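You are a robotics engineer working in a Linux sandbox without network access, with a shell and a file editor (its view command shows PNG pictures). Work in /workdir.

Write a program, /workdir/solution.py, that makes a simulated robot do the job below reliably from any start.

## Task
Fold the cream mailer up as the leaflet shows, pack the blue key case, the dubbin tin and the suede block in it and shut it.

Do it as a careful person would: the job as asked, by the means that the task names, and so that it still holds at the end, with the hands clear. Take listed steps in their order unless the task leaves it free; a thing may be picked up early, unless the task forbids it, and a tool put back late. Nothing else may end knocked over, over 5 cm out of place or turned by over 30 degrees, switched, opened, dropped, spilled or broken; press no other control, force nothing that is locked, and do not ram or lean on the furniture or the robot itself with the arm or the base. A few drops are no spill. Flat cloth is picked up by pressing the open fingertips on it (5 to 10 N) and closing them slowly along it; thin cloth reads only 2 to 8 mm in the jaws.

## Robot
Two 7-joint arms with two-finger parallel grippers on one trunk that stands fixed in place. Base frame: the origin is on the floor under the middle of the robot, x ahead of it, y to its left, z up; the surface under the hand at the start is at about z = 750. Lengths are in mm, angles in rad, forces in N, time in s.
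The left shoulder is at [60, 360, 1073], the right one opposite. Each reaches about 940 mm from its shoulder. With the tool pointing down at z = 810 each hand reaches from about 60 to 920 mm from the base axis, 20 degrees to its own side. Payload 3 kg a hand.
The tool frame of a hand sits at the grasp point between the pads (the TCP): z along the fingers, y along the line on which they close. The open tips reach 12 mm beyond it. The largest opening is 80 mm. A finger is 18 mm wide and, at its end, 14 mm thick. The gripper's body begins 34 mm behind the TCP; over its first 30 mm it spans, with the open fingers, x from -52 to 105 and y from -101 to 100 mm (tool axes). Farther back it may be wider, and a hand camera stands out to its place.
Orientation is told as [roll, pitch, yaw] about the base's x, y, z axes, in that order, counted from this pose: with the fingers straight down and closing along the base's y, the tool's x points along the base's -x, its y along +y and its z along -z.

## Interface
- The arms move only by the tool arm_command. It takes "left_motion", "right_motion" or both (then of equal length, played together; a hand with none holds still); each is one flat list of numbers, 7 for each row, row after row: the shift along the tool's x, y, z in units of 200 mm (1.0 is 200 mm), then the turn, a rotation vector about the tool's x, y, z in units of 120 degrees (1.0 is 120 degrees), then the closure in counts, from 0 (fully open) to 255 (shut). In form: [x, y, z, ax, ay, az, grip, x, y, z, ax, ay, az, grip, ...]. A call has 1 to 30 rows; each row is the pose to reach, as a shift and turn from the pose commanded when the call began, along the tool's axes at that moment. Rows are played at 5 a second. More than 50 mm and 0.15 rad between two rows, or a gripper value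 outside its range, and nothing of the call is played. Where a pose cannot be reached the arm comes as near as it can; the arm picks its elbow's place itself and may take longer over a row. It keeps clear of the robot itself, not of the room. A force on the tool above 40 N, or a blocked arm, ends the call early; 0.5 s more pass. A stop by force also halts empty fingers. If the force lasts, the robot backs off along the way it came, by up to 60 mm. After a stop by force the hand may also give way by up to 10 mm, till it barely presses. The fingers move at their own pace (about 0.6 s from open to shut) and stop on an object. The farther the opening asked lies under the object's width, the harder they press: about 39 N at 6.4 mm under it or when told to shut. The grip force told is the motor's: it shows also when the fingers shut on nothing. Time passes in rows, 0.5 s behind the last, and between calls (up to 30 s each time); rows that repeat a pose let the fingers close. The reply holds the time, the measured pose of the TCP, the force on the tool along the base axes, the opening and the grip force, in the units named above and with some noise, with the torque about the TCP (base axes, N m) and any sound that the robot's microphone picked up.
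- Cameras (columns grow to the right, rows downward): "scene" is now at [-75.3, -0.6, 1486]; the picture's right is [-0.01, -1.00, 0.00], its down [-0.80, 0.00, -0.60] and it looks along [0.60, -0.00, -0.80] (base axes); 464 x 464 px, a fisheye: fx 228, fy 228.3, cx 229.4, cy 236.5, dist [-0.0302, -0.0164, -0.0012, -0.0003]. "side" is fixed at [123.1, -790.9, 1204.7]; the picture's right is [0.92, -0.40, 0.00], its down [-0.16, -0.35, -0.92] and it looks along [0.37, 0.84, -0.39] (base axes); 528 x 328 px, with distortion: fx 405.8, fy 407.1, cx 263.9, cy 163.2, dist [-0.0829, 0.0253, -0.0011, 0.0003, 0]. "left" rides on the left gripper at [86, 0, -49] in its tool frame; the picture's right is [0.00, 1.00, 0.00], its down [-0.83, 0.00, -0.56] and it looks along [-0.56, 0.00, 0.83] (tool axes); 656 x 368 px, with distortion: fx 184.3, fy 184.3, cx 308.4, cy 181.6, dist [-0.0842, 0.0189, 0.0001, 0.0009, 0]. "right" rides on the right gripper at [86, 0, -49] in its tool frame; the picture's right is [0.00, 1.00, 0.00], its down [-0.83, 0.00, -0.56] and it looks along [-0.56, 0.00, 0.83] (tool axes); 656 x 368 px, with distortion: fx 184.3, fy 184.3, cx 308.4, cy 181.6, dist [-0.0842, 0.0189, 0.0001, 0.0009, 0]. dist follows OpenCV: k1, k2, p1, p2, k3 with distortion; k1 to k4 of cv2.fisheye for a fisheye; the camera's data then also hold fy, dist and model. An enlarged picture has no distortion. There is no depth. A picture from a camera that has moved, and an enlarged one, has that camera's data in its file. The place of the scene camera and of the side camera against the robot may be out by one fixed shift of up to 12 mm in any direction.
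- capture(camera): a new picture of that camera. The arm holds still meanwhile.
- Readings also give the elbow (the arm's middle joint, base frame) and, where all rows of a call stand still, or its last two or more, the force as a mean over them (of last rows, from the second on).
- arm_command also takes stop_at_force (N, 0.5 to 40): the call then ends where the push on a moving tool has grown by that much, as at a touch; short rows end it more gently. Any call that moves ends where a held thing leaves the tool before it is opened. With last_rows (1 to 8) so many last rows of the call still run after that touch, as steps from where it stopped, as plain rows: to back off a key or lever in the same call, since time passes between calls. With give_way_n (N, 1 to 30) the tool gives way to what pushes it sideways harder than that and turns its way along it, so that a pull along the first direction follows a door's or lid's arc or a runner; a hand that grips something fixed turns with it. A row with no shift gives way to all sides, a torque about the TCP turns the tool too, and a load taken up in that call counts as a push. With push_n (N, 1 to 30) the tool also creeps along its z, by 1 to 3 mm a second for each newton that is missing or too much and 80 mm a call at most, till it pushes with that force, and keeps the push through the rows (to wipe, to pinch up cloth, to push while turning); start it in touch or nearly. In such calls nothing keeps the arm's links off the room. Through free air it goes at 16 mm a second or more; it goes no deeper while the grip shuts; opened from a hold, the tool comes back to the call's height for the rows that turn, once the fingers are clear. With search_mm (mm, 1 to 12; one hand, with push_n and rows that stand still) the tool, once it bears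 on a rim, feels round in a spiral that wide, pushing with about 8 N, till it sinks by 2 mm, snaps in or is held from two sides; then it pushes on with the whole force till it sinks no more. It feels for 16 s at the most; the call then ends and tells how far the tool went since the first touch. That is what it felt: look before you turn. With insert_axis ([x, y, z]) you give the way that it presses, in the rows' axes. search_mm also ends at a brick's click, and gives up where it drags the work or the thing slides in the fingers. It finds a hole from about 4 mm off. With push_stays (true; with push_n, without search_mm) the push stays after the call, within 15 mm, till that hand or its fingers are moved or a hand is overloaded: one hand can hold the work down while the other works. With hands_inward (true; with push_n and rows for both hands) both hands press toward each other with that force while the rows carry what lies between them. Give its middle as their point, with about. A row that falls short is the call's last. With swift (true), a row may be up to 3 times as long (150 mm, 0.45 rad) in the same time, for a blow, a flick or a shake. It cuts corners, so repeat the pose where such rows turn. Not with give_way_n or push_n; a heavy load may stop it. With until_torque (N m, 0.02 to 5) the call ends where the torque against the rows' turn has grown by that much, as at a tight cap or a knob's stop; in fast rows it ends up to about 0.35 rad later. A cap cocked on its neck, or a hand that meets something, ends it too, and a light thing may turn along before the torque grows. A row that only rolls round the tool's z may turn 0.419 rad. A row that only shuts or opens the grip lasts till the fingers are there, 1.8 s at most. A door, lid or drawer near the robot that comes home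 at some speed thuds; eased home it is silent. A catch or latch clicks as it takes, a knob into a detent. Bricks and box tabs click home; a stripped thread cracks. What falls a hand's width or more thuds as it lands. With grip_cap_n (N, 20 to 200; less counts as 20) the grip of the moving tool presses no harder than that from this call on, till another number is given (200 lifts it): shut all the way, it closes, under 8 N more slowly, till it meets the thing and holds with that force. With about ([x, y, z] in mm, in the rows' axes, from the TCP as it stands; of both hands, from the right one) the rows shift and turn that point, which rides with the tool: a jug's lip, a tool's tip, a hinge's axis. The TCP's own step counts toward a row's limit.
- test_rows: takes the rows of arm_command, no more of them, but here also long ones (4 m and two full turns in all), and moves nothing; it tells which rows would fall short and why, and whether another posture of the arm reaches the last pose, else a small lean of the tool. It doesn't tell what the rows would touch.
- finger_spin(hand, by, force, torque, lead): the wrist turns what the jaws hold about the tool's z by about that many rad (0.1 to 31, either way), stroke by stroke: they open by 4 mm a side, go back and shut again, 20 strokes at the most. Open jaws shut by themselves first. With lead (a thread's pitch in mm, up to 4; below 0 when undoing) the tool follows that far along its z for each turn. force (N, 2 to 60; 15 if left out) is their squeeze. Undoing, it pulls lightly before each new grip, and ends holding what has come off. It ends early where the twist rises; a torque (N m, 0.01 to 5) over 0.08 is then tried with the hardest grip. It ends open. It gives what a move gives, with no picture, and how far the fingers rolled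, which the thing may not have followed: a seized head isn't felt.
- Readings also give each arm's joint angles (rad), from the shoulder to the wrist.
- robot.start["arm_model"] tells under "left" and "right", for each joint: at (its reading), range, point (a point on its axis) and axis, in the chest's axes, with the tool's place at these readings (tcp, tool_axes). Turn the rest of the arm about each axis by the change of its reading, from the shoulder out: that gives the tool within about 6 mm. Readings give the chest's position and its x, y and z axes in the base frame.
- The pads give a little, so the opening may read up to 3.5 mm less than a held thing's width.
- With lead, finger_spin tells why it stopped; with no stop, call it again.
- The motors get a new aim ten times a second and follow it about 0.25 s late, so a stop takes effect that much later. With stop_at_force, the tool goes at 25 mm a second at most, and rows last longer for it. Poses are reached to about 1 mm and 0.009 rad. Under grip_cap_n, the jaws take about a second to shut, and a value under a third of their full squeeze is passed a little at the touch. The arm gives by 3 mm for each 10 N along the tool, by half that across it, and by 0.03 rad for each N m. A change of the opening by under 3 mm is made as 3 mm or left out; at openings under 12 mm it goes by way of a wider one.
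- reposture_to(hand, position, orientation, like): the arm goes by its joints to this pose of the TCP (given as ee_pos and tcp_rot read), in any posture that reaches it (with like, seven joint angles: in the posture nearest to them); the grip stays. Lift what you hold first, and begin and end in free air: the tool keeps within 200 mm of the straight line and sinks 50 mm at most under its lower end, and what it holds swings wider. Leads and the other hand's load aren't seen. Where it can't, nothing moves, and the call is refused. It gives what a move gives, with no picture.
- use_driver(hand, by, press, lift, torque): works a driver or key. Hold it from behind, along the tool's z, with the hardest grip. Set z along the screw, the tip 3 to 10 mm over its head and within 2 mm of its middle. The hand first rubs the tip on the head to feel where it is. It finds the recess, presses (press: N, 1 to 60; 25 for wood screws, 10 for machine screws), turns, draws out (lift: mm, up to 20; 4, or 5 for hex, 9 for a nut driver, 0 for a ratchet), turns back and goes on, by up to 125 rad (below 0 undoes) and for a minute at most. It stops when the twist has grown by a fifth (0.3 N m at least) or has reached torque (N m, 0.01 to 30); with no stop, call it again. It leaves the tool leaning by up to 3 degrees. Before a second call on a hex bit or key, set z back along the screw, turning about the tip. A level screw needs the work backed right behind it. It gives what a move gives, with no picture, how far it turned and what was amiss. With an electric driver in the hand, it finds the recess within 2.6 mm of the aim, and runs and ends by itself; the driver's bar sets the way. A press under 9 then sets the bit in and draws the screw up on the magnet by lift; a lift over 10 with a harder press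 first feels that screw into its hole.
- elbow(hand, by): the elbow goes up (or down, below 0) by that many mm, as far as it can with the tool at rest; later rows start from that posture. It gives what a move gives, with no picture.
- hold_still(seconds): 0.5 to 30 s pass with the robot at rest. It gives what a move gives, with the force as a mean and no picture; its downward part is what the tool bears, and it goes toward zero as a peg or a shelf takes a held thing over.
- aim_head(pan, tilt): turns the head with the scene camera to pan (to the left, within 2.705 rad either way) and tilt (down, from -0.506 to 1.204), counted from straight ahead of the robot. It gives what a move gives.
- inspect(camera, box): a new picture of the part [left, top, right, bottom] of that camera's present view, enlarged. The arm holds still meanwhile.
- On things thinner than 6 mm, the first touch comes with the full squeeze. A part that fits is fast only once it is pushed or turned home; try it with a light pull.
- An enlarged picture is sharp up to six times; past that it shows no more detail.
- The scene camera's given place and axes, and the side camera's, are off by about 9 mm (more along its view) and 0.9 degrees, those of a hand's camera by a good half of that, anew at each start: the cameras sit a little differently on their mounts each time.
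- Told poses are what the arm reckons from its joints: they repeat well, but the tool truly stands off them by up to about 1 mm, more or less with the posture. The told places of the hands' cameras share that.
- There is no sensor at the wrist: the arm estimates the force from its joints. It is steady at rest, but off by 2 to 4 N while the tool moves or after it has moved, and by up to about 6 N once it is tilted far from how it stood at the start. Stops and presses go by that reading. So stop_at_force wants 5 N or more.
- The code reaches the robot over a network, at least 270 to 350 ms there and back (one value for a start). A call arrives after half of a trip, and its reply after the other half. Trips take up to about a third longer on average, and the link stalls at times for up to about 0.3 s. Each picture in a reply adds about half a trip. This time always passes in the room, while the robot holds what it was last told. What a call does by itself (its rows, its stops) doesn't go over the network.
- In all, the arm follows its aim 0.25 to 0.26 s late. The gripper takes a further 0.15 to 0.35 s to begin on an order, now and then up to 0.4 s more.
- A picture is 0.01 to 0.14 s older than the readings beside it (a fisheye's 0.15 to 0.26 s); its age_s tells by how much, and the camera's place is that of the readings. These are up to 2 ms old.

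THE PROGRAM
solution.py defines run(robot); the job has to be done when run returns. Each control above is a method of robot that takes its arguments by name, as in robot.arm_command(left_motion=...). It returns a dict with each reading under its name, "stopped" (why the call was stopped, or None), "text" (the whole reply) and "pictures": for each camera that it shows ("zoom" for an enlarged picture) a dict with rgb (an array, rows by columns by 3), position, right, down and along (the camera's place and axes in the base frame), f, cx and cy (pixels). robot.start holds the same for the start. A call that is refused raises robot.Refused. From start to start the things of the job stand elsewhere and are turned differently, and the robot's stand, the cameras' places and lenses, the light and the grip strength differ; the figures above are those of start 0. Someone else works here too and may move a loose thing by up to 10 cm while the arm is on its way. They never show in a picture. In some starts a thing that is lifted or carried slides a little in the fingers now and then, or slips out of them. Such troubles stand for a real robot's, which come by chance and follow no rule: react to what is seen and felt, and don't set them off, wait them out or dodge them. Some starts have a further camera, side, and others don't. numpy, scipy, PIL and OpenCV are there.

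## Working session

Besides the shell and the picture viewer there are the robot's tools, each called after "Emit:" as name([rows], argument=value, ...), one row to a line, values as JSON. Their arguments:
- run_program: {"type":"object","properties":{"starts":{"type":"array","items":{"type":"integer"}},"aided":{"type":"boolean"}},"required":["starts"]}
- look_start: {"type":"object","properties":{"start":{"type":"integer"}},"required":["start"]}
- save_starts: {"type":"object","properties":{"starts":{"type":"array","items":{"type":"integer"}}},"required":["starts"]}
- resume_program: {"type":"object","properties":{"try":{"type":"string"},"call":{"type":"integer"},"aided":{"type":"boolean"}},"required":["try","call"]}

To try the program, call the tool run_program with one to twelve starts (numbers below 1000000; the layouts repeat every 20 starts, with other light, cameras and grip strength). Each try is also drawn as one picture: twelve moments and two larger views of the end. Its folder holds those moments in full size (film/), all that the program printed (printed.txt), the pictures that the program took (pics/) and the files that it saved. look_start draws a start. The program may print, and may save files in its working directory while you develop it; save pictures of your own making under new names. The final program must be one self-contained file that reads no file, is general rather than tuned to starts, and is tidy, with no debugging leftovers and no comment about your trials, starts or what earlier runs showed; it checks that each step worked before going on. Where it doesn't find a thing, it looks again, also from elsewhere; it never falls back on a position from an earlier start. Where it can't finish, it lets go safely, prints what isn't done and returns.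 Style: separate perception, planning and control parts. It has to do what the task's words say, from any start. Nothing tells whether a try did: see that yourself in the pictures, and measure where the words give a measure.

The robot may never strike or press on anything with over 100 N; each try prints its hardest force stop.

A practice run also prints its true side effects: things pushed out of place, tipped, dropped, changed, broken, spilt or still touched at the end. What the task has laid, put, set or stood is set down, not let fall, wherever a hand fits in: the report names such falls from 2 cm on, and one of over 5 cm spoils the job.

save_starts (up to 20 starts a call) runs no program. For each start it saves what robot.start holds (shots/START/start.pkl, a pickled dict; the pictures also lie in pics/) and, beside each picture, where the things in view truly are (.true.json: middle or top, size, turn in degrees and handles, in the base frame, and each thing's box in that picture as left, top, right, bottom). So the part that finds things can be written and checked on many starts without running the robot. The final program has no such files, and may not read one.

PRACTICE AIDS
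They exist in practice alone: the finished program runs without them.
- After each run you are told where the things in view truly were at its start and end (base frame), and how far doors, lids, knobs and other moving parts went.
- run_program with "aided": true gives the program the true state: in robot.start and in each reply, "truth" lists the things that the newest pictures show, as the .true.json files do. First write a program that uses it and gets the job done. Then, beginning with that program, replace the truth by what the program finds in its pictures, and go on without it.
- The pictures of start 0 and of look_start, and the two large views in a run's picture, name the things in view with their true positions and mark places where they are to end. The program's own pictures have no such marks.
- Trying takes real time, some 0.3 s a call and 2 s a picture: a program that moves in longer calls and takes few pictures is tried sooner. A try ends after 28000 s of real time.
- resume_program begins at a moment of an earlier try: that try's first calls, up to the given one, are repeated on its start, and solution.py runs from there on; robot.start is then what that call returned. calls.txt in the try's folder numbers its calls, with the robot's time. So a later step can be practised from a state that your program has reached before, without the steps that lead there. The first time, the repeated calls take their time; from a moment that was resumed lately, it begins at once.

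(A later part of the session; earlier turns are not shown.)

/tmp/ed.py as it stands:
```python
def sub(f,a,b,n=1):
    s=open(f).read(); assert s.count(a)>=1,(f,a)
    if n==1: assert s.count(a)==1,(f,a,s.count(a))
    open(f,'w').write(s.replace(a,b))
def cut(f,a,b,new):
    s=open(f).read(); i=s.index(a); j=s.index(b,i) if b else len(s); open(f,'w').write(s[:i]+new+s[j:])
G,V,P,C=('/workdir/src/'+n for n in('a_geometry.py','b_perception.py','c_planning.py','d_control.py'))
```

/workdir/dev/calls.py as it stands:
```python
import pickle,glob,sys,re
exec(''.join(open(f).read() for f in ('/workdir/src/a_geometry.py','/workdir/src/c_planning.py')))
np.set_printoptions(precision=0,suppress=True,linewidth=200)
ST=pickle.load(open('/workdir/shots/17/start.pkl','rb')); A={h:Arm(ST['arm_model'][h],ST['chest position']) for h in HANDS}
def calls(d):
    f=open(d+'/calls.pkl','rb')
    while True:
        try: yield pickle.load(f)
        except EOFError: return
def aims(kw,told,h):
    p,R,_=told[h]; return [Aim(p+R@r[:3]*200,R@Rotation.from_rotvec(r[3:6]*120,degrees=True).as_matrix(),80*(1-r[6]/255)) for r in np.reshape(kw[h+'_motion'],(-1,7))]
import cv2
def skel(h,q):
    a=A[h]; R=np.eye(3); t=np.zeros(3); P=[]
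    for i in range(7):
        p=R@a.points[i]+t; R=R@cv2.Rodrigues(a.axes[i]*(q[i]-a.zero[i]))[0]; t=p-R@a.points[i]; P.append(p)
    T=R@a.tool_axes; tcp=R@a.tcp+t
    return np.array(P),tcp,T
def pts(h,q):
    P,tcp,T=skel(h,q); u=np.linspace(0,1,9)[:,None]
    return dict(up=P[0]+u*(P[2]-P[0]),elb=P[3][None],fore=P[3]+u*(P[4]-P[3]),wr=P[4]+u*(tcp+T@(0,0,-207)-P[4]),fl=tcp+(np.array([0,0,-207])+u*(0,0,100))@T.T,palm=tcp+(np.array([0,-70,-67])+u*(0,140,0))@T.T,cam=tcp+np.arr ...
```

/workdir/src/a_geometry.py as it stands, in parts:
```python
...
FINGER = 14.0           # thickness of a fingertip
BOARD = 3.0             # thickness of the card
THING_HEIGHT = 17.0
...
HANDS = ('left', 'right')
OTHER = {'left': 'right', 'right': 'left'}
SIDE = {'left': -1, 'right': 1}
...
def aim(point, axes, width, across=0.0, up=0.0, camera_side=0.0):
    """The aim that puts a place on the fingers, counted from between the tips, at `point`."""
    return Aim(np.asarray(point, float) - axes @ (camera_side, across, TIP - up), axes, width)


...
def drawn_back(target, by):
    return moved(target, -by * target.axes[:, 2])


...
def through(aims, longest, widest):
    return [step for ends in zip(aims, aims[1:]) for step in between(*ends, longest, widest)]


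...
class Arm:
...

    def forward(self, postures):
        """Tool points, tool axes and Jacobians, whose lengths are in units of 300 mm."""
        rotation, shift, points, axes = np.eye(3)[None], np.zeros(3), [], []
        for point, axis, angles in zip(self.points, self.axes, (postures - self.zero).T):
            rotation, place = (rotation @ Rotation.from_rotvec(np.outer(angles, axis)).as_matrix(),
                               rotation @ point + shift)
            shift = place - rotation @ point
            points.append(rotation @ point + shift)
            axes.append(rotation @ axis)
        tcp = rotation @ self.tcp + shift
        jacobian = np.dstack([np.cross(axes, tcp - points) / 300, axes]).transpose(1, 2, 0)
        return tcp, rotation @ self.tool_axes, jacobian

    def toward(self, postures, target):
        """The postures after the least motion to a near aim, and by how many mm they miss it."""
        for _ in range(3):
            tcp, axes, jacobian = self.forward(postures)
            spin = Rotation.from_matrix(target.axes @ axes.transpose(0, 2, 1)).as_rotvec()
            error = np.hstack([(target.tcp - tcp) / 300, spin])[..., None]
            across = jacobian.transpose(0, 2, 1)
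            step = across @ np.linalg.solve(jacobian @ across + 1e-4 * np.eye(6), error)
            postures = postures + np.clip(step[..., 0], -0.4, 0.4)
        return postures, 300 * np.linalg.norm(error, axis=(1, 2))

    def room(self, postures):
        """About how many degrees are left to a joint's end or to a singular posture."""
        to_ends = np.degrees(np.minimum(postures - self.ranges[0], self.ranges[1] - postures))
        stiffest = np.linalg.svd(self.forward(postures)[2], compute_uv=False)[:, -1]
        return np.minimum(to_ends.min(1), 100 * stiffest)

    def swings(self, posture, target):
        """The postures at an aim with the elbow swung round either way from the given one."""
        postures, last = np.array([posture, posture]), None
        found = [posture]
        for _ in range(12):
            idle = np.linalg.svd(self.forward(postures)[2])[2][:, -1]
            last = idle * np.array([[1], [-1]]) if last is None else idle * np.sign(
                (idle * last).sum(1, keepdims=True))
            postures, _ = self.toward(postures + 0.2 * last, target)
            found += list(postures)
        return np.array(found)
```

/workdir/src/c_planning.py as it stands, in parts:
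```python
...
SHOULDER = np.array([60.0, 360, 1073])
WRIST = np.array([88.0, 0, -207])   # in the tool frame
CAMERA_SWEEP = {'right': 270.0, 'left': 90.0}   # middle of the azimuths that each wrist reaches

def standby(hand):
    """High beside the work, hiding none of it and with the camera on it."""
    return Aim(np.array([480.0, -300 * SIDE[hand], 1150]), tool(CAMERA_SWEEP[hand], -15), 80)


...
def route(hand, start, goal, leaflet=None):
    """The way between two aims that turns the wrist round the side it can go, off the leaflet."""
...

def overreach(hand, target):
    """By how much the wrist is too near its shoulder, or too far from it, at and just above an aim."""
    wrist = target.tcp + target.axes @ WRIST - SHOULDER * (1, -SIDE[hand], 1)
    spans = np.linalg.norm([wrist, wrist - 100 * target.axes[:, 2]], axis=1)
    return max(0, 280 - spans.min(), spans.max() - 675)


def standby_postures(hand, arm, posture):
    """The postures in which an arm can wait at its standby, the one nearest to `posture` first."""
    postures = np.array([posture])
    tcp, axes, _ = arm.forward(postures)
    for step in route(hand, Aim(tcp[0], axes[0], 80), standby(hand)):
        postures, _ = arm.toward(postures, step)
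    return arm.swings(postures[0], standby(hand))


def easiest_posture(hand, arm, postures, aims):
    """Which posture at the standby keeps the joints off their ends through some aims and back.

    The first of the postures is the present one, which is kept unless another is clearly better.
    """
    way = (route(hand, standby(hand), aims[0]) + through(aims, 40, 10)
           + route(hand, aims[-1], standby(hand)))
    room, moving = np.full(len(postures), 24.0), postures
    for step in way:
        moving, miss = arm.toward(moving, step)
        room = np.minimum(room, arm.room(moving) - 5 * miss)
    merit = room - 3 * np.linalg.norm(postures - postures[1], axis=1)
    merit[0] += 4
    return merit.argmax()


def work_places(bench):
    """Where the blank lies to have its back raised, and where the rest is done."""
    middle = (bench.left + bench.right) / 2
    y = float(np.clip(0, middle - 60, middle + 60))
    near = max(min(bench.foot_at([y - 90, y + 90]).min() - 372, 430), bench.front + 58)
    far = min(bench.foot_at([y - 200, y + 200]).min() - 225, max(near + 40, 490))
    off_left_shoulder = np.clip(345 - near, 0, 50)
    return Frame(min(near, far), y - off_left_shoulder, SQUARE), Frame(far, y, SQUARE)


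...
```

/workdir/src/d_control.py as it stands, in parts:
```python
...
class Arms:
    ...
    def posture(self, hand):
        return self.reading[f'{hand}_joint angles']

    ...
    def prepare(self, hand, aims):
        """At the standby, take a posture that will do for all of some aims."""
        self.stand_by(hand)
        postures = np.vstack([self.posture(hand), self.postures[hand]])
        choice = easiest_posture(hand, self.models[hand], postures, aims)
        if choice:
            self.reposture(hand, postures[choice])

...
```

View /tmp/a.png

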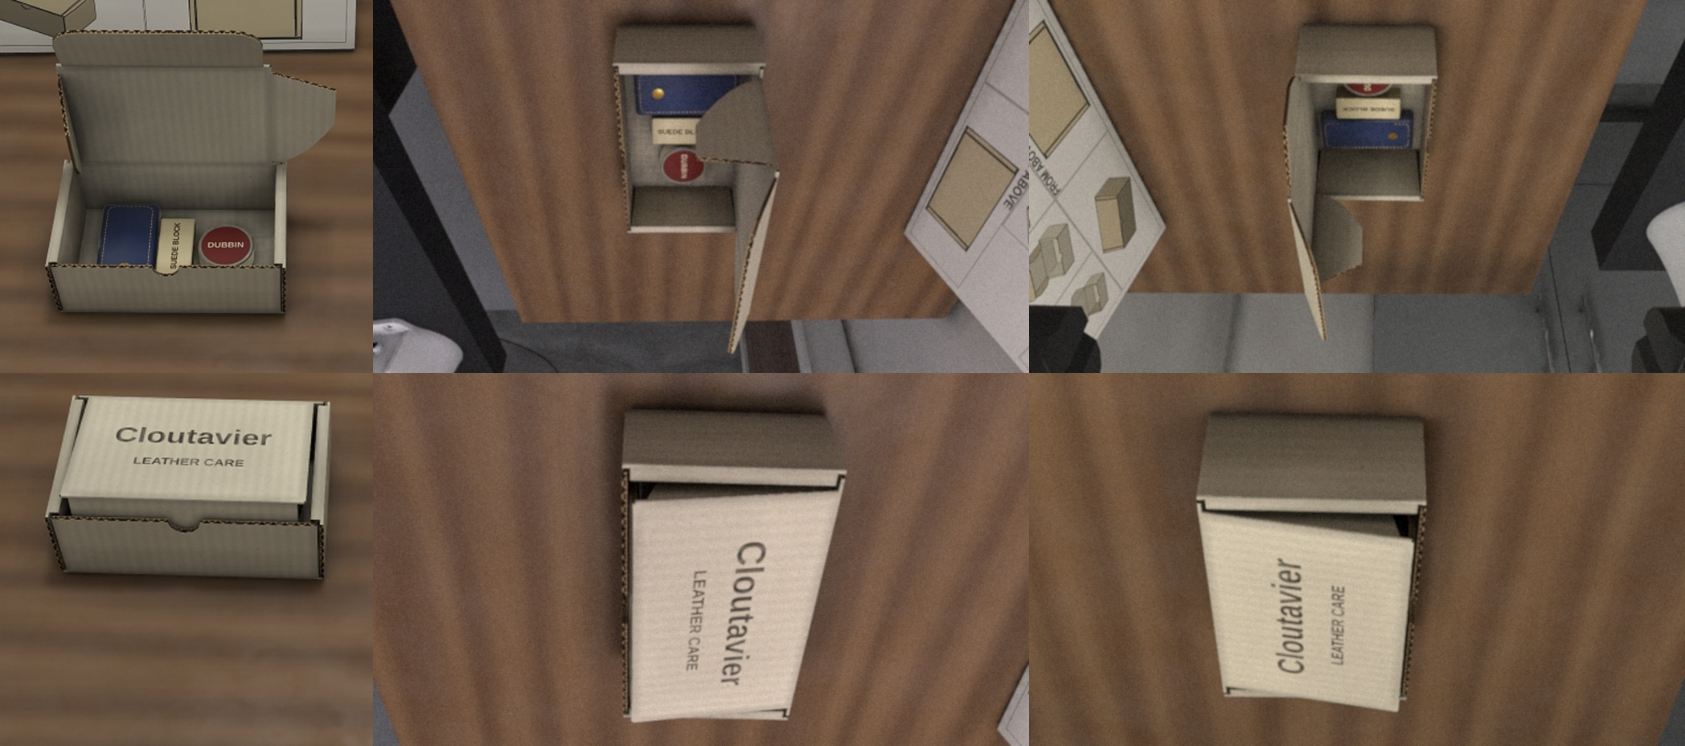

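```bash
cd /workdir; for s in 23 26 29; do echo == $s; awk '/STEP 5/{f=1} /STEP 6/{f=0} f' runs/045_start$s/log.txt | grep -v "^   look" | sed -n '11,27p' | cut -c1-250; done
```

```text
== 23
#223 475s leave_front:1535 L(-110.0 -56.2 124.5)(1 -1 0) w55.4 | (-1 0 1) y-0 t0 F=80 lb=78 lf=85 rI=1 rT=1 
#224 478s stand_by:1137 L(-218.0 -13.5 388.5)(-0 0 -2) w79.4 | (-1 0 1) y-0 t0 B=68 F=80 T=25 rI=1 rO=41 rT=1 rb=78 rf=85 
#225 481s stand_by:1137 R(378.3 -12.2 388.0)(-2 -0 0) w79.7 | (-1 0 1) y-0 t0 T=25 lb=78 lf=85 rI=1 rT=1 
#230 488s roll:1583 L(-199.7 -39.3 199.2)(-1 -2 0) w79.4 | (-0 0 1) y0 t0 B=68 F=80 T=25 lb=78 lf=85 rf=85 
#231 493s roll:1584 L(-87.6 -0.3 76.4)(-0 -2 -1) w79.4 | (-0 0 1) y0 t0 B=68 F=80 T=25 lb=78 lf=85 rf=85 
#232 496s roll:1586 L(-88.2 0.1 68.6)(0 -1 7) w40.1 | (-0 0 1) y0 t0 B=83 F=84 T=25 lb=78 lf=85 rf=85 
#233 497s roll:1587 L(-87.8 0.0 68.6)(-1 0 11) w39.8 | (-0 0 1) y0 t0 B=84 F=84 T=25 lb=78 lf=86 rf=85 
#234 501s roll:1588 L(-87.5 0.3 68.4)(-1 1 10) w39.8 R(250.0 -19.5 159.8)(0 -1 3) w0.0 | (-0 0 1) y0 t0 B=83 F=84 lb=79 lf=86 rI=1 rT=1 
#235 505s roll:1589 L(-87.7 0.2 68.3)(-1 1 10) w39.8 R(94.5 -9.3 106.4)(1 -2 1) w0.0 | (-0 0 2) y0 t0 lb=79 lf=86 rI=5 rO=90 rT=6 rb=90 rf=90 
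#236 507s roll_and_lock:1552 L(-86.9 0.1 68.4)(0 0 10) w39.8 R(80.9 -9.3 64.7)(-1 -2 4) w52.3 | (-0 0 1) y0 t0 lb=80 lf=87 rI=11 rO=90 rT=69 rb=89 rf=89 
#237 511s roll_and_lock:1553 R(84.2 -9.3 30.4)(-0 0 2) w14.4 | (-5 0 2) y0 t0 F=85 lb=79 lf=86 rI=104 rO=90 rT=69 rb=91 rf=92 !! stopped in row 15 (left hand): the force on the tool passed its limit at 40 N (the reading
#238 512s back_off:1197 R(83.9 -9.0 36.7)(1 -0 1) w38.9 | (1 -0 1) y0 t0 F=84 lb=78 lf=84 rI=79 rO=86 rT=64 rb=89 rf=89 
#239 514s back_off:1197 R(75.1 -9.3 175.6)(-1 0 0) w38.9 | (-2 1 1) y2 t0 B=83 F=80 T=25 lb=78 lf=85 rI=55 
#240 516s back_off:1197 L(-86.7 0.2 80.4)(1 0 -0) w65.3 | (-2 1 1) y2 t0 B=81 T=25 lb=78 lf=85 rI=55 
#241 518s back_off:1197 L(-156.4 -0.6 153.2)(1 0 -2) w65.3 | (-2 1 1) y2 t0 T=25 lb=78 lf=85 rI=55 rT=47 rf=85 
#246 525s stand_by:1137 L(-183.0 2.4 237.2)(-0 1 0) w79.9 j7:0 | (0 0 1) y0 t0 B=81 F=80 T=25 rI=55 rO=50 rT=47 rb=80 rf=85 left hand out of reach, approached as far as the arm can: row 12 (row 12: joint 7 at its end (1 is at the shoulder); short by 
#247 531s reposture left (-74 -75 70 149 87 90 119) (19 -26 -14 134 9 70 -87) (18 -26 -14 134 10 70 -88) 
== 26
#225 510s leave_front:1535 L(-109.9 -56.3 124.0)(1 1 1) w56.1 | (-2 0 1) y0 t0 F=83 lb=79 lf=86 rI=1 rT=1 
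#226 513s stand_by:1137 L(-249.6 -9.3 388.7)(2 0 3) w80.1 | (-2 0 1) y0 t0 B=71 F=83 T=25 rI=1 rO=41 rT=1 rb=80 rf=86 
#227 516s stand_by:1137 R(343.8 -10.3 388.7)(-2 -2 2) w79.4 | (-2 0 1) y0 t0 T=25 lb=79 lf=86 rI=1 rT=1 
#232 524s roll:1583 L(-199.5 -40.8 200.1)(1 -1 4) w80.1 | (-0 0 1) y0 t0 B=71 F=83 T=25 lb=79 lf=86 rf=86 
#233 529s roll:1584 L(-87.5 0.7 76.0)(1 2 1) w80.1 | (-0 0 1) y0 t0 B=71 F=83 T=25 lb=79 lf=86 rf=86 
#234 532s roll:1586 L(-87.6 0.5 67.5)(1 -2 8) w39.2 | (1 -1 1) y1 t0 B=84 F=83 T=25 lb=79 lf=86 rf=86 
#235 533s roll:1587 L(-87.6 0.5 67.3)(0 -2 11) w38.9 | (1 -1 1) y1 t0 B=84 F=83 T=25 lb=79 lf=86 rf=86 
#236 537s roll:1588 L(-87.4 0.5 67.3)(0 -2 10) w38.9 R(249.5 -20.2 160.4)(-1 -0 1) w0.0 | (1 -1 1) y1 t0 B=85 F=83 lb=79 lf=86 rI=1 rT=1 
#237 541s roll:1589 L(-87.8 0.5 67.3)(0 -2 12) w38.9 R(94.6 -9.9 106.2)(0 -0 1) w0.0 | (1 -0 2) y1 t0 lb=79 lf=86 rI=5 rO=90 rT=6 rb=90 rf=90 
#238 543s roll_and_lock:1552 L(-86.5 0.4 67.4)(1 -1 10) w38.9 R(81.2 -10.0 63.3)(-2 -1 5) w51.7 | (1 -0 1) y1 t0 lb=82 lf=87 rI=11 rO=90 rT=72 rb=90 rf=90 
#239 547s roll_and_lock:1553 R(87.5 -9.9 28.3)(-1 -2 0) w9.7 | (-2 1 1) y1 t0 F=86 lb=80 lf=88 rI=108 rO=90 rT=71 rb=89 rf=89 !! stopped in row 17 (left hand): the force on the tool passed its limit at 40 N (the reading
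#240 549s back_off:1197 R(87.3 -9.3 34.0)(-1 -2 1) w34.5 | (-2 1 1) y1 t0 F=86 lb=79 lf=86 rI=109 rO=89 rT=69 rb=89 rf=89 
#241 551s back_off:1197 R(84.4 -9.9 174.6)(-1 -1 1) w34.5 | (-2 1 1) y1 t0 B=86 F=86 T=25 lb=79 lf=86 rT=69 
#242 552s back_off:1197 L(-87.4 2.4 76.5)(1 1 -2) w64.5 | (-2 1 1) y1 t0 B=86 T=25 lb=79 lf=86 rT=69 
#243 554s back_off:1197 L(-157.9 1.6 149.4)(0 0 -2) w64.5 | (-2 1 1) y1 t0 T=25 lb=79 lf=86 rI=109 rO=89 rT=69 
== 29
#224 514s leave_front:1535 L(-110.3 -56.1 123.7)(2 -0 1) w55.8 | (-2 1 1) y0 t0 B=68 F=83 lb=79 lf=87 rI=1 rT=1 
#225 517s stand_by:1137 L(-202.9 -15.3 389.2)(1 -0 0) w79.9 | (-2 1 1) y0 t0 B=68 F=83 T=24 rI=1 rO=43 rT=1 rb=79 rf=86 
#226 521s stand_by:1137 R(391.8 -11.7 388.0)(-1 -1 0) w79.9 | (-2 1 1) y0 t0 F=83 T=24 lb=79 lf=87 rI=1 
#231 528s roll:1583 L(-200.6 -40.7 199.3)(2 1 2) w79.9 | (-0 0 1) y0 t0 B=68 F=83 T=24 lb=79 lf=87 rf=86 
#232 533s roll:1584 L(-86.2 0.7 76.6)(-2 1 -1) w79.9 | (-0 0 1) y0 t0 B=68 F=83 T=24 lb=79 lf=87 rf=86 
#233 536s roll:1586 L(-86.5 1.4 68.4)(-2 -1 8) w39.1 | (-0 -1 1) y0 t0 B=84 F=83 T=24 lb=79 lf=87 rf=86 
#234 537s roll:1587 L(-86.4 1.4 68.1)(-2 -1 11) w38.8 | (-0 -1 1) y0 t0 B=84 F=83 T=24 lb=79 lf=87 rf=86 
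#235 541s roll:1588 L(-86.3 1.4 68.1)(-2 -1 10) w38.8 R(250.4 -20.8 159.1)(0 -0 -1) w0.0 | (-0 -1 1) y0 t0 B=84 F=83 lb=79 lf=87 rI=1 rT=1 
#236 545s roll:1589 L(-86.5 1.4 68.1)(-2 -1 10) w38.8 R(94.4 -9.9 106.5)(2 -1 0) w0.0 | (-0 -1 2) y0 t0 lb=79 lf=87 rI=5 rO=90 rT=6 rb=90 rf=90 
#237 547s roll_and_lock:1552 L(-85.4 1.6 68.2)(1 0 8) w38.8 R(80.7 -9.5 64.2)(1 -1 3) w52.4 | (-0 -1 1) y0 t0 lb=82 lf=89 rI=11 rO=90 rT=71 rb=90 rf=90 
#238 552s roll_and_lock:1553 L(-85.9 1.9 68.0)(0 0 9) w39.1 R(88.9 -9.9 28.2)(-5 -2 0) w9.2 | (-0 -1 2) y0 t0 F=83 lb=80 lf=89 rI=110 rO=89 rT=70 rb=89 rf=89 
#239 556s roll_and_lock:1555 L(-86.2 1.8 67.9)(0 0 8) w39.1 R(89.4 -10.3 21.1)(-4 -1 3) w9.2 | (-0 -1 1) y0 t0 F=83 lb=77 lf=86 rI=110 rO=90 rT=69 rb=89 rf=89 
#240 558s roll_and_lock:1557 R(89.2 -9.9 19.5)(2 -6 22) w9.2 | (-0 -1 1) y0 t0 F=84 lb=77 lf=86 rI=100 rO=89 rT=80 rb=89 rf=89 heard: click, click 
#241 560s roll_and_lock:1558 R(89.2 -9.7 19.3)(4 -8 28) w9.2 | (-0 -1 1) y0 t0 F=84 lb=77 lf=86 rI=99 rO=90 rT=80 rb=89 rf=89 
#242 561s roll_and_lock:1558 R(89.3 -9.5 19.0)(5 -9 32) w9.5 | (-0 -1 1) y0 t0 F=84 lb=77 lf=86 rI=96 rO=89 rT=83 rb=89 rf=89 
#243 563s roll_and_lock:1562 R(89.7 -9.8 19.3)(-1 -0 0) w15.3 | (-0 -1 1) y0 t0 F=84 lb=76 lf=86 rI=96 rO=89 rT=83 rb=89 rf=89 
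#244 565s roll_and_lock:1564 R(87.7 -9.2 18.4)(1 -5 20) w15.3 | (-0 -1 1) y0 t0 F=84 lb=76 lf=85 rI=92 rO=90 rT=88 rb=90 rf=90 
```

```bash
cd /workdir; cat > /tmp/q.py <<'E'
exec(open('dev/calls.py').read())
n=0
for d in sorted(glob.glob('runs/045_start*')):
    for c in calls(d):
        s=c[5]['stopped']
        if s and 'force' in s:
            n+=1
            r=c[5]
            print(d[-2:],c[0],[k[0] for k in c[2] if 'motion' in k],s if n<3 else s[11:35]+s[s.find('limit')+5:][:110], r['left_contact_force'],r['right_contact_force'])
E
python3 /tmp/q.py | cut -c1-420
```

```text
20 135 ['r'] stopped in row 4 (right hand): the force on the tool passed its limit at 40 N (the readings are from after the stop); the commanded pose is now the measured one [2.5, -0.8, 3.4] [0.9, -2.0, 0.2]
20 145 ['r'] stopped in row 4 (right hand): the force on the tool passed its limit at 40 N (the readings are from after the stop); the commanded pose is now the measured one [1.3, 0.4, 0.9] [0.3, -1.2, -0.6]
20 155 ['r'] row 4 (right hand): the  at 40 N (the readings are from after the stop); the commanded pose is now the measured one [0.2, -0.4, 0.7] [0.5, -1.1, 0.3]
23 63 ['l'] row 2 (left hand): the f at 40 N (the readings are from after the stop); the commanded pose is now the measured one [-2.8, 0.3, 4.1] [0.7, 0.1, 0.8]
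23 237 ['r'] row 15 (left hand): the  at 40 N (the readings are from after the stop); the commanded pose is now the measured one [-0.4, 0.0, 2.2] [0.3, 0.4, 2.5]
23 255 ['r'] row 5 (right hand): the  at 40 N (the readings are from after the stop); the commanded pose is now the measured one [-2.7, 1.1, 1.8] [1.4, -0.4, 7.3]
24 45 ['l'] row 7 (left hand): the f at 40 N (the readings are from after the stop); the commanded pose is now the measured one [0.3, 0.6, 1.9] [-2.0, 2.0, 1.7]
24 55 ['l'] row 3 (left hand): the f at 40 N (the readings are from after the stop); the commanded pose is now the measured one [1.1, -1.0, 3.6] [-2.2, -1.3, 1.2]
24 185 ['l'] row 4 (right hand): the  at 40 N (the readings are from after the stop); the commanded pose is now the measured one [1.4, -1.4, 0.3] [-2.5, 0.2, 1.4]
26 54 ['r'] row 2 (right hand): the  at 40 N (the readings are from after the stop); the commanded pose is now the measured one [0.5, -1.9, 0.3] [-4.2, 0.3, 5.3]
26 239 ['r'] row 17 (left hand): the  at 40 N (the readings are from after the stop); the commanded pose is now the measured one [1.3, -1.5, -0.3] [-1.8, 1.0, 0.4]
26 274 ['r'] row 4 (right hand): the  at 40 N (the readings are from after the stop); the commanded pose is now the measured one [0.6, -1.3, 1.4] [-1.9, 2.2, 4.3]
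30 128 ['r'] row 4 (right hand): the  at 40 N (the readings are from after the stop); the commanded pose is now the measured one [-0.4, -0.2, 2.6] [0.0, 2.1, 0.2]
31 78 ['r'] row 6 (right hand): the  at 40 N (the readings are from after the stop); the commanded pose is now the measured one [-0.9, 0.2, -1.5] [0.9, -0.1, 3.7]
31 167 ['r'] row 5 (left hand): the f at 40 N (the readings are from after the stop); the commanded pose is now the measured one [-2.7, 1.6, 3.8] [-0.9, -0.7, 1.9]
34 70 ['r'] row 1 (right hand): the  at 40 N (the readings are from after the stop); the commanded pose is now the measured one [1.2, 1.2, 0.5] [-2.4, 1.7, 3.0]
34 95 ['r'] row 1 (right hand): the  at 40 N (the readings are from after the stop); the commanded pose is now the measured one [0.3, 0.7, -0.1] [-1.4, -0.1, 2.3]
37 110 ['r'] row 7 (right hand): the  at 40 N (the readings are from after the stop); the commanded pose is now the measured one [-1.8, 1.4, 2.5] [2.7, -1.2, 4.8]
38 67 ['r'] row 3 (right hand): the  at 40 N (the readings are from after the stop); the commanded pose is now the measured one [-1.5, 0.4, 0.5] [2.0, 3.4, 2.3]
39 54 ['r'] row 7 (right hand): the  at 40 N (the readings are from after the stop); the commanded pose is now the measured one [-0.2, -0.9, 2.5] [1.8, -1.4, 4.4]
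39 71 ['r'] row 1 (right hand): the  at 40 N (the readings are from after the stop); the commanded pose is now the measured one [0.1, -0.5, 2.1] [0.9, 0.0, 2.1]
```

```bash
cd /workdir; cat > /tmp/q.py <<'E'
exec(open('dev/calls.py').read())
np.set_printoptions(precision=1)
for d,ns in (('20',range(126,140)),('37',range(104,114)),('31',range(164,170))):
    for c in calls('runs/045_start'+d):
        if c[0] in ns:
            r=c[5]; print(d,c[0],[k[0]+str(len(v)//7) for k,v in c[2].items() if 'motion' in k],(r['stopped'] or '')[11:33],np.array(r['left_contact_force']),np.array(r['left_ee_pos']),c[3]['left'][0],np.array(r['right_contact_force']),r['right_grip_width'],r['right_finger_force'])
E
python3 /tmp/q.py | cut -c1-220
```

```text
20 130 []  [-0.2  0.1  0.3] [ 479.4  300.  1150.3] [ 481.2  298.4 1150.2] [ 0.4 -1.6 -0.6] 79.8 0.0
20 131 ['l10']  [0.4 0.3 0.4] [455.9 201.7 832.1] [ 479.4  300.  1150.3] [-0.1 -0.5  0.4] 79.8 0.0
20 132 ['l10']  [-4.2  1.6 17.5] [455.8 200.8 766.5] [455.9 201.7 832.1] [-0.2 -0.7 -0.4] 79.8 0.0
20 133 []  [-4.3  1.8 18. ] [455.8 200.8 766.5] [455.4 201.  760.2] [-0.2 -0.7 -0.2] 79.8 0.0
20 134 ['r9']  [-4.2  1.4 17.5] [455.8 200.8 766.5] [455.4 201.  760.2] [-0.1  0.4  0.4] 75.8 0.1
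20 135 ['r4'] row 4 (right hand): th [ 2.5 -0.8  3.4] [456.9 201.4 766.6] [455.4 201.  760.2] [ 0.9 -2.   0.2] 75.8 0.5
20 136 ['r3']  [ 2.8 -0.2  2.9] [456.9 201.4 766.6] [455.4 201.  760.2] [ 1.  -1.1 -3.6] 79.8 0.1
20 137 ['r6']  [1.9 0.2 3.2] [456.4 201.4 766.6] [455.4 201.  760.2] [-0.2 -1.8 -1.5] 79.8 0.1
37 107 ['r19']  [-1.6  1.2 25.2] [292.7 153.5 766.4] [292.4 153.4 760.2] [ 2.4 -5.8 18.3] 72.9 1.9
37 108 ['r2']  [-1.4  1.1 24.8] [292.7 153.5 766.4] [292.4 153.4 760.2] [ 1.5 -6.1 20.8] 72.9 2.6
37 109 ['r4']  [-1.4  1.  24.7] [292.7 153.5 766.4] [292.4 153.4 760.2] [ 1.7 -5.7 20.9] 72.5 14.7
37 110 ['r7'] row 7 (right hand): th [-1.8  1.4  2.5] [293.3 154.1 766.6] [292.4 153.4 760.2] [ 2.7 -1.2  4.8] 64.8 0.0
37 111 ['r3']  [-1.2  0.   1.2] [293.4 153.7 766.6] [292.4 153.4 760.2] [ 1.5 -1.6 -0.8] 79.9 0.1
37 112 ['r6']  [-1.1  0.6  1.2] [293.4 153.7 766.6] [292.4 153.4 760.2] [ 2.2 -1.4 -0.6] 79.9 0.0
31 164 ['r19']  [-0.5  0.3 15.6] [437.9 202.7 766.1] [435.7 202.8 760.2] [ 0.2 -6.7 14.3] 72.5 1.5
31 165 ['r2']  [-0.2  0.  15. ] [437.9 202.7 766.1] [435.7 202.8 760.2] [-1.8 -7.1 20.4] 72.5 1.7
31 166 ['r4']  [-0.5  0.1 15.1] [437.8 202.7 766.1] [435.7 202.8 760.2] [ 0.4 -7.  19.7] 69.5 8.7
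31 167 ['r7'] row 5 (left hand): the [-2.7  1.6  3.8] [438.2 203.2 766.3] [435.7 202.8 760.2] [-0.9 -0.7  1.9] 62.8 0.2
31 168 ['r3']  [-2.1  0.5  3.7] [438.3 203.2 766.3] [435.7 202.8 760.2] [ 0.2 -1.1  2.4] 80.0 0.0
31 169 ['r6']  [-2.   1.   2.7] [438.3 203.1 766.3] [435.7 202.8 760.2] [-0.5 -1.5  0.2] 80.0 0.0
```

```bash
cd /workdir; cp -r src src_bak2; cat > /tmp/p1.py <<'E'
exec(open('/tmp/ed.py').read())
cut(G,'    def forward(self, postures):','    def toward(','''    def forward(self, postures):
        """Tool points, tool axes, Jacobians (lengths in units of 300 mm) and the joints' places."""
        rotation, shift, points, axes = np.eye(3)[None], np.zeros(3), [], []
        for point, axis, angles in zip(self.points, self.axes, (postures - self.zero).T):
            rotation, place = (rotation @ Rotation.from_rotvec(np.outer(angles, axis)).as_matrix(),
                               rotation @ point + shift)
            shift = place - rotation @ point
            points.append(rotation @ point + shift)
            axes.append(rotation @ axis)
        tcp = rotation @ self.tcp + shift
        jacobian = np.dstack([np.cross(axes, tcp - points) / 300, axes]).transpose(1, 2, 0)
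        return tcp, rotation @ self.tool_axes, jacobian, points

    def spine(self, postures):
        """Points along the arm: elbow to wrist (the first seven), on to the flange and the palm."""
        tcp, axes, _, joints = self.forward(postures)
        flange = tcp - FLANGE * axes[..., 2]
        palm = [tcp + axes @ (0, across, -67) for across in (-70, 0, 70)]
        return np.stack([*np.linspace(joints[3], joints[4], 7), *np.linspace(flange, palm[1], 3),
                         *palm], axis=1)

''')
sub(G,'tcp, axes, jacobian = self.forward(postures)\n            spin','tcp, axes, jacobian, _ = self.forward(postures)\n            spin')
cut(G,'    def room(self, postures):','    def swings(','''    def room(self, postures):
        """About how many degrees are left to each joint's end, and to a singular posture."""
        to_ends = np.degrees(np.minimum(postures - self.ranges[0], self.ranges[1] - postures))
        stiffest = np.linalg.svd(self.forward(postures)[2], compute_uv=False)[:, -1]
        return np.column_stack([to_ends, 100 * stiffest])

''')
sub(G,"BOARD = 3.0 ","FLANGE = 207.0          # the arm's last link begins this far behind the tool point\nBOARD = 3.0 ")
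sub(P,"WRIST = np.array([88.0, 0, -207])   # in the tool frame\n","")
cut(P,'def overreach(','def standby_postures','''def overreach(hand, target):
    """By how much the flange is too near its shoulder, or too far, at and just above an aim."""
    flanges = [drawn_back(target, FLANGE + by).tcp for by in (0, 100)]
    spans = np.linalg.norm(flanges - SHOULDER * (1, -SIDE[hand], 1), axis=1)
    return max(0, 340 - spans.min(), spans.max() - 745)


''')
sub(P,'tcp, axes, _ = arm.forward(postures)','tcp, axes, _, _ = arm.forward(postures)')
cut(P,'def easiest_posture(','def work_places','''def easiest_posture(hand, arm, postures, aims, other_arm):
    """Which posture at the standby takes an arm through some aims and back with the least strain.

    Strain is a joint near its end, a forearm near the other arm or an elbow near the trunk. The
    first of the postures is the present one and the second the natural one; both are preferred.
    """
    way = (route(hand, standby(hand), aims[0]) + through(aims, 40, 10)
           + route(hand, aims[-1], standby(hand)))
    strain, moving = 0, postures
    for step in way:
        moving, miss = arm.toward(moving, step)
        forearm = arm.spine(moving)[:, :7]
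        gap = np.linalg.norm(forearm[:, :, None] - other_arm, axis=-1).min(axis=(1, 2))
        elbow, wrist = forearm[:, 0], forearm[:, -1]
        strain = np.maximum(strain, np.column_stack([
            13 - arm.room(moving), 5 * miss, (200 - gap) / 4, (-130 - elbow[:, 0]) / 8,
            (150 - wrist[:, 0]) / 4, (200 + SIDE[hand] * elbow[:, 1]) / 40]))
    cost = (strain ** 2).sum(1) / 8 + 3 * np.linalg.norm(postures - postures[1], axis=1)
    cost[0] -= 1
    return cost.argmin()


''')
sub(C,"        choice = easiest_posture(hand, self.models[hand], postures, aims)\n","        other_arm = self.models[OTHER[hand]].spine(np.array([self.posture(OTHER[hand])]))[0]\n        choice = easiest_posture(hand, self.models[hand], postures, aims, other_arm)\n")
E
python3 /tmp/p1.py; cat > /tmp/q.py <<'E'
exec(open('dev/calls.py').read())
rows=[]
for d in sorted(glob.glob('runs/04[45]_start*')):
    try: cs=list(calls(d))
    except FileNotFoundError: continue
    for c in cs:
        r=c[5]
        if c[1]!='arm_command': continue
        q={h:np.array([r[h+'_joint angles']]) for h in HANDS}
        S={h:A[h].spine(q[h])[0] for h in HANDS}
        D=np.linalg.norm(S['left'][:,None]-S['right'],axis=-1)
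        g=(D[:7].min(),D[:,:7].min(),D[7:,7:].min())
        t=r['text']; bad=[l for l in t.split('\n') if 'out of reach' in l]
        why=re.search(r'\((.*?)short',bad[0])[1][:70] if bad else (r['stopped'] or '')[:0]
        if min(g[:2])<185 or why: print(d[-2:],c[0],[k[0] for k in c[2] if 'motion' in k],np.array(g),'elb',S['left'][0],S['right'][0],why)
E
python3 /tmp/q.py | cut -c1-200 | head -70
```

```text
20 74 ['r'] [151. 248. 206.] elb [  62.  133. 1307.] [-222. -214. 1149.] 
20 75 ['r'] [141. 197. 187.] elb [  62.  133. 1307.] [ -90. -149. 1272.] row 9: the arm would meet the other arm; 
20 76 ['r'] [140. 196. 186.] elb [  62.  133. 1307.] [ -90. -149. 1271.] row 1: the arm would meet the other arm; 
20 77 ['r'] [140. 196. 186.] elb [  62.  133. 1307.] [ -91. -149. 1271.] row 1: the arm would meet the other arm; 
20 104 ['r'] [151. 254. 202.] elb [  62.  132. 1307.] [ 155. -305. 1380.] row 25: the arm would meet the other arm; 
20 105 ['r'] [150. 253. 201.] elb [  62.  132. 1307.] [ 156. -305. 1380.] row 1: the arm would meet the other arm; 
20 106 ['r'] [150. 253. 201.] elb [  62.  132. 1307.] [ 156. -305. 1380.] row 1: the arm would meet the other arm; 
22 26 ['l'] [755. 757. 722.] elb [ 166.  414. 1377.] [   1. -342. 1394.] row 4: the arm would meet the robot's body; 
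22 98 ['r'] [149. 231. 205.] elb [  77.  118. 1291.] [-222. -196. 1073.] 
22 99 ['r'] [162. 244. 199.] elb [  77.  118. 1291.] [-217. -191. 1039.] row 5: the arm would meet the robot's body; 
22 100 ['r'] [159. 240. 199.] elb [  77.  118. 1291.] [-218. -191. 1042.] 
22 101 ['r'] [149. 235. 214.] elb [  77.  118. 1291.] [-233. -225. 1024.] row 3: the arm would meet the robot's body; 
22 107 ['r'] [151. 234. 207.] elb [  77.  117. 1291.] [-221. -195. 1089.] 
22 108 ['r'] [162. 246. 199.] elb [  77.  117. 1291.] [-218. -190. 1044.] row 5: the arm would meet the robot's body; 
22 109 ['r'] [159. 243. 200.] elb [  77.  117. 1291.] [-218. -191. 1047.] 
22 110 ['r'] [149. 238. 215.] elb [  77.  117. 1291.] [-234. -229. 1018.] row 3: the arm would meet the robot's body; 
22 115 ['l'] [152. 242. 214.] elb [  74.  121. 1295.] [-234. -228. 1018.] 
22 118 ['r'] [227. 301. 210.] elb [ -35.  177. 1326.] [-234. -231. 1011.] row 1: the arm would meet the robot's body; 
23 246 ['l'] [261. 263. 165.] elb [  52.   52. 1180.] [ 153. -229. 1357.] row 12: joint 7 at its end (1 is at the shoulder); 
24 162 ['r'] [217. 255. 174.] elb [ 249.  275. 1325.] [ 153. -131. 1287.] row 22: the arm would meet the other arm; 
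24 204 ['l'] [236. 182. 138.] elb [ 109.  109. 1276.] [ 255. -299. 1328.] row 22: the arm would meet the other arm; 
24 205 ['l'] [236. 178. 139.] elb [ 107.  111. 1279.] [ 255. -299. 1328.] 
24 206 ['l'] [243. 167. 146.] elb [  97.  120. 1291.] [ 254. -299. 1328.] row 1: the arm would meet the other arm; 
24 213 ['l'] [321. 179. 204.] elb [-143.  154. 1224.] [ 254. -296. 1328.] 
24 215 ['l'] [249. 167. 143.] elb [ -11.   84. 1232.] [ 254. -296. 1328.] 
24 222 ['l'] [305. 178. 201.] elb [-135.  122. 1181.] [ 254. -296. 1328.] 
24 224 ['l'] [249. 192. 161.] elb [   7.   58. 1185.] [ 254. -296. 1327.] row 13: the arm would meet the other arm; 
24 234 ['l'] [253. 215. 161.] elb [  55.   46. 1162.] [ 254. -297. 1327.] row 13: the arm would meet the other arm; 
26 252 ['l'] [317. 296. 331.] elb [  30.   61. 1202.] [ 215. -231. 1330.] row 13: joint 7 at its end (1 is at the shoulder); 
30 118 ['r'] [148. 233. 204.] elb [  58.  120. 1294.] [-223. -204. 1122.] 
30 119 ['r'] [137. 200. 188.] elb [  58.  120. 1294.] [ -59. -149. 1292.] row 9: the arm would meet the other arm; 
30 120 ['r'] [137. 200. 188.] elb [  58.  120. 1294.] [ -59. -149. 1292.] row 1: the arm would meet the other arm; 
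30 121 ['r'] [137. 200. 188.] elb [  58.  120. 1294.] [ -59. -149. 1292.] row 1: the arm would meet the other arm; 
30 127 ['r'] [147. 235. 204.] elb [  58.  120. 1294.] [-164. -185. 1234.] 
30 128 ['r'] [158. 249. 199.] elb [  58.  120. 1294.] [-154. -166. 1224.] 
30 129 ['r'] [156. 246. 200.] elb [  58.  120. 1294.] [-156. -169. 1227.] 
30 130 ['r'] [132. 215. 234.] elb [  58.  120. 1294.] [-206. -266. 1238.] row 6: the arm would meet the other arm; 
30 135 ['l'] [138. 225. 232.] elb [  54.  130. 1304.] [-206. -266. 1238.] 
30 138 ['r'] [167. 234. 260.] elb [ -63.  189. 1322.] [-226. -330. 1227.] 
37 93 ['r'] [152. 278. 204.] elb [ 166.  236. 1356.] [-240. -272. 1168.] 
37 94 ['r'] [152. 210. 184.] elb [ 166.  236. 1356.] [-173. -187. 1223.] row 10: the arm would meet the other arm; 
37 95 ['r'] [153. 210. 185.] elb [ 166.  236. 1356.] [-174. -188. 1223.] row 1: the arm would meet the other arm; 
37 96 ['r'] [153. 210. 185.] elb [ 166.  236. 1356.] [-174. -188. 1223.] row 1: the arm would meet the other arm; 
37 133 ['r'] [155. 264. 199.] elb [ 164.  238. 1358.] [  93. -317. 1395.] row 25: the arm would meet the other arm; 
37 134 ['r'] [156. 266. 200.] elb [ 163.  239. 1358.] [  91. -319. 1395.] 
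37 145 ['r'] [164. 268. 193.] elb [ 164.  238. 1358.] [ 115. -300. 1389.] row 23: the arm would meet the other arm; 
37 146 ['r'] [165. 271. 194.] elb [ 164.  239. 1358.] [ 114. -302. 1390.] 
37 157 ['r'] [164. 270. 194.] elb [ 164.  238. 1358.] [ 115. -302. 1390.] row 23: the arm would meet the other arm; 
37 158 ['r'] [165. 274. 195.] elb [ 164.  239. 1358.] [ 117. -309. 1390.] 
38 100 ['r'] [159. 273. 206.] elb [ 225.  284. 1344.] [-112. -109. 1192.] 
38 101 ['r'] [157. 206. 183.] elb [ 225.  284. 1344.] [ -12.  -85. 1233.] row 10: the arm would meet the other arm; 
38 102 ['r'] [157. 206. 183.] elb [ 225.  284. 1344.] [ -12.  -85. 1233.] row 1: the arm would meet the other arm; 
38 103 ['r'] [157. 206. 183.] elb [ 225.  284. 1344.] [ -12.  -85. 1233.] row 1: the arm would meet the other arm; 
38 130 ['r'] [158. 253. 204.] elb [ 225.  285. 1344.] [ 192. -222. 1338.] row 26: the arm would meet the other arm; 
38 131 ['r'] [158. 253. 205.] elb [ 225.  285. 1344.] [ 190. -223. 1339.] 
38 142 ['r'] [156. 246. 204.] elb [ 225.  285. 1344.] [ 175. -207. 1337.] row 26: the arm would meet the other arm; 
38 143 ['r'] [158. 248. 205.] elb [ 225.  285. 1344.] [ 174. -209. 1339.] 
38 154 ['r'] [157. 245. 204.] elb [ 225.  285. 1344.] [ 168. -201. 1337.] row 26: the arm would meet the other arm; 
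38 155 ['r'] [159. 246. 206.] elb [ 225.  285. 1344.] [ 167. -203. 1338.] 
39 122 ['r'] [183. 267. 205.] elb [ 234.  293. 1341.] [ 144. -230. 1360.] 
39 124 ['r'] [185. 274. 195.] elb [ 234.  294. 1341.] [ 181. -268. 1362.] 
39 131 ['r'] [195. 233. 162.] elb [ 235.  293. 1340.] [ 166. -174. 1319.] row 15: the arm would meet the other arm; 
```

```bash
cd /workdir; grep -A5 "def press_flat" src_bak1/c_planning.py; cat > /tmp/q.py <<'E'
exec(open('dev/calls.py').read())
for d,n in (('37',94),('37',133),('38',101),('38',130),('39',131),('24',162),('24',204),('24',224)):
    for c in calls('runs/045_start'+d):
        if c[0]==n:
            r=c[5]; print(d,n)
            for h in HANDS:
                q=np.array([r[h+'_joint angles']]); S=A[h].spine(q)[0]; print('  ',h[0],np.degrees(q[0]),'elb',S[0],'wr',S[6],'fl',S[7],'tcp',np.array(r[h+'_ee_pos']))
E
python3 /tmp/q.py; for s in 37:133 38:130 39:131 24:162 24:204; do grep "^#${s#*:} " runs/045_start${s%:*}/log.txt | cut -c1-120; done; grep -h "bench" runs/045_start*/log.txt
```

```text
def press_flat():
    """Hold the blank down by the flat side wall."""
    axes = tool(0, -10)
    return [aim((210, 0, z), axes, 70, camera_side=8) for z in (70, 9, 9, 6, 4.5, 3, 1.5, -1, -3)]


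37 94
   l [  47.   15.    5.  159.   90.    6. -143.] elb [ 166.  236. 1356.] wr [233. 135. 982.] fl [302. 187. 970.] tcp [293. 154. 766.]
   r [-21. -58. 106. 152.  83.  41. -74.] elb [-173. -187. 1223.] wr [ 114.  -37. 1001.] fl [ 196.  -13. 1020.] tcp [243. -13. 819.]
37 133
   l [  47.   15.    5.  160.   86.    7. -139.] elb [ 164.  238. 1358.] wr [230. 139. 983.] fl [303. 187. 971.] tcp [290. 154. 767.]
   r [ 47.  -5.   4. 145.   0.  40. -38.] elb [  93. -317. 1395.] wr [ 289.  -75. 1156.] fl [ 345.   -7. 1156.] tcp [346.  -7. 950.]
38 101
   l [  29.   19.   -9.  151.   56.   16. -139.] elb [ 225.  284. 1344.] wr [371. 251. 981.] fl [443. 300. 970.] tcp [434. 266. 766.]
   r [-61. -52. 119. 123.  63.  39. -73.] elb [ -12.  -85. 1233.] wr [ 269.   70. 1006.] fl [ 351.   97. 1022.] tcp [389.  98. 818.]
38 130
   l [  29.   19.   -9.  151.   55.   16. -140.] elb [ 225.  285. 1344.] wr [371. 252. 981.] fl [443. 300. 970.] tcp [434. 266. 766.]
   r [ 45.  21.   3. 108.  -1.  51. -42.] elb [ 192. -222. 1338.] wr [ 425.   39. 1159.] fl [ 483.  104. 1159.] tcp [481. 105. 951.]
39 131
   l [  17.   20.    8.  150.   40.   11. -120.] elb [ 235.  293. 1340.] wr [361. 215. 977.] fl [446. 237. 970.] tcp [438. 203. 766.]
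   r [-113.  -27.  161.  128.   19.   27.  -59.] elb [ 166. -174. 1319.] wr [ 356.  -14. 1015.] fl [ 430.   35. 1016.] tcp [429.  37. 809.]
24 162
   l [  25.   25.   -3.  140.   37.   18. -120.] elb [ 249.  275. 1325.] wr [420. 214. 977.] fl [505. 233. 970.] tcp [494. 201. 766.]
   r [-100.  -37.  143.  126.   55.   20.  -10.] elb [ 153. -131. 1287.] wr [391. -40. 988.] fl [ 478.  -43. 1004.] tcp [515. -26. 802.]
24 204
   l [-88. -40. 137. 126.  54.  22.  10.] elb [ 109.  109. 1276.] wr [350.   0. 985.] fl [ 435.  -11. 1003.] tcp [476. -22. 800.]
   r [  15.   24.    5.  141.   32.   16. -116.] elb [ 255. -299. 1328.] wr [ 416. -226.  977.] fl [ 503. -242.  971.] tcp [ 493. -206.  767.]
24 224
   l [-66. -64. 112. 129. 103.  57.  -5.] elb [   7.   58. 1185.] wr [344.  14. 988.] fl [428.  42. 986.] tcp [444. -21. 790.]
   r [  16.   24.    5.  142.   31.   15. -115.] elb [ 254. -296. 1327.] wr [ 414. -224.  976.] fl [ 501. -238.  970.] tcp [ 492. -204.  766.]
#133 292s swing:1494 L(-197.9 7.5 5.6)(0 -7 11) w71.0 R(-39.7 66.6 187.8)(3 6 4) w45.1 | (-5 -34 -1) y-5 t31 B=14 F=74 L
#130 273s swing:1494 L(-199.5 -2.9 4.5)(-0 -3 20) w70.0 R(-40.6 45.3 189.1)(0 3 -0) w44.4 | (0 0 2) y0 t0 B=76 F=58 L=11
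#131 280s crease:1478 L(-198.9 -0.4 4.3)(-1 0 17) w69.8 R(-35.0 -16.3 46.9)(-0 -2 0) w31.0 j3:2 | (-0 3 2) y0 t0 F=118 r
#162 337s sweep:1519 L(-200.7 -0.6 4.3)(-1 -1 16) w69.8 R(22.1 26.8 40.1)(0 -1 -0) w76.1 | (-1 -0 2) y0 t0 B=67 F=69 lb=
#204 427s sweep:1519 L(-23.7 26.1 38.1)(-4 -0 -1) w76.3 | (45 -15 3) y13 t1 B=61 lW=-1 lb=72 rO=1 rb=73 rf=86 left hand 
   bench (262 -408 416 664 -277 755 153) near (332 -13) far 456
   bench (266 -368 468 728 -188 751 248) near (361 0) far 490
   bench (310 -272 552 741 -109 801 321) near (383 80) far 490
   bench (254 -352 460 742 -85 726 345) near (363 0) far 490
   bench (270 -300 516 710 -21 746 409) near (338 41) far 485
   bench (274 -268 576 776 -68 782 376) near (405 94) far 490
   bench (270 -396 432 691 -205 779 225) near (342 -3) far 467
   bench (362 -460 352 849 -195 826 235) near (430 0) far 490
   bench (306 -420 396 797 -177 796 253) near (424 0) far 490
   bench (226 -396 408 636 -257 703 173) near (290 -50) far 420
   bench (362 -288 536 836 1 842 431) near (430 64) far 490
   bench (362 -384 468 883 -112 838 324) near (430 0) far 490
```

```bash
cd /workdir; cat > /tmp/q.py <<'E'
exec(open('dev/calls.py').read())
for d,n in (('24',162),('39',131),('24',224),('24',215)):
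    for c in calls('runs/045_start'+d):
        if c[0]==n:
            r=c[5]; print(d,n,[l[60:400] for l in r['text'].split('\n') if 'out of reach' in l])
            h=[h for h in HANDS if h+'_motion' in c[2]][0]; o=OTHER[h]; So=A[o].spine(np.array([c[4][o]]))[0]
            q=np.array([c[4][h]])
            for i,a in enumerate(aims(c[2],c[3],h)):
                q,e=A[h].toward(q,a); S=A[h].spine(q)[0]; D=np.linalg.norm(S[:,None]-So,axis=-1)
                if D.min()<200 and i%2==0: print('  ',i+1,np.degrees(q[0]),'%.0f'%D.min(),np.unravel_index(D.argmin(),D.shape)[0],np.unravel_index(D.argmin(),D.shape)[1],a.tcp)
E
python3 /tmp/q.py | cut -c1-400
```

```text
24 162 ['ow 22 (row 22: the arm would meet the other arm; short by 4.0 mm and 0.035 rad)']
   19 [-85. -45. 126. 128.  79.  32. -37.] 199 12 9 [501. -36. 804.]
   21 [-84. -48. 125. 125.  75.  33. -24.] 181 12 12 [511. -28. 802.]
   23 [-84. -51. 125. 122.  76.  34. -14.] 163 12 12 [525. -20. 800.]
   25 [-84. -51. 125. 122.  76.  34. -14.] 163 12 12 [525. -20. 800.]
39 131 ['ow 15 (row 15: the arm would meet the other arm; short by 8.0 mm and 0.0 rad)']
   1 [-40. -62. 114. 139.  81.  21. -79.] 189 10 6 [364.  33. 838.]
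   3 [-43. -63. 119. 137.  86.  19. -82.] 197 10 6 [364.  34. 812.]
   5 [-47. -60. 116. 136.  81.  26. -84.] 192 10 8 [380.  34. 818.]
   7 [-52. -57. 114. 134.  77.  34. -86.] 186 8 6 [390.  35. 818.]
   9 [-58. -55. 114. 130.  72.  43. -87.] 176 10 12 [399.  35. 818.]
   11 [-64. -53. 114. 126.  68.  52. -87.] 167 10 12 [409.  36. 815.]
   13 [-67. -54. 115. 124.  68.  52. -88.] 163 10 12 [423.  36. 812.]
   15 [-70. -56. 116. 122.  69.  53. -88.] 159 10 12 [436.  37. 804.]
24 224 ['w 13 (row 13: the arm would meet the other arm; short by 6.0 mm and 0.052 rad)']
   1 [-47. -70. 116. 137.  85.  37.  20.] 180 10 12 [381.  12. 778.]
   11 [-67. -61. 113. 132. 110.  56. -13.] 185 10 9 [446.  -6. 790.]
   13 [-66. -63. 113. 127.  98.  56.  -1.] 152 10 9 [442. -26. 790.]
   15 [-64. -64. 113. 126.  97.  55.   2.] 141 10 9 [431. -39. 787.]
   17 [-64. -64. 113. 126.  97.  55.   2.] 141 10 9 [431. -39. 787.]
24 215 []
   1 [-43. -59. 119. 139.  66.  32.  50.] 179 10 12 [322. -11. 778.]
   11 [-63. -47. 121. 137. 113.  36.  -5.] 195 10 12 [390. -15. 790.]
   13 [-64. -48. 122. 133.  94.  36.  12.] 161 10 12 [389. -36. 790.]
   15 [-64. -49. 123. 131.  91.  37.  17.] 144 10 12 [381. -51. 787.]
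   17 [-64. -49. 123. 131.  91.  37.  17.] 144 10 12 [381. -51. 787.]
```

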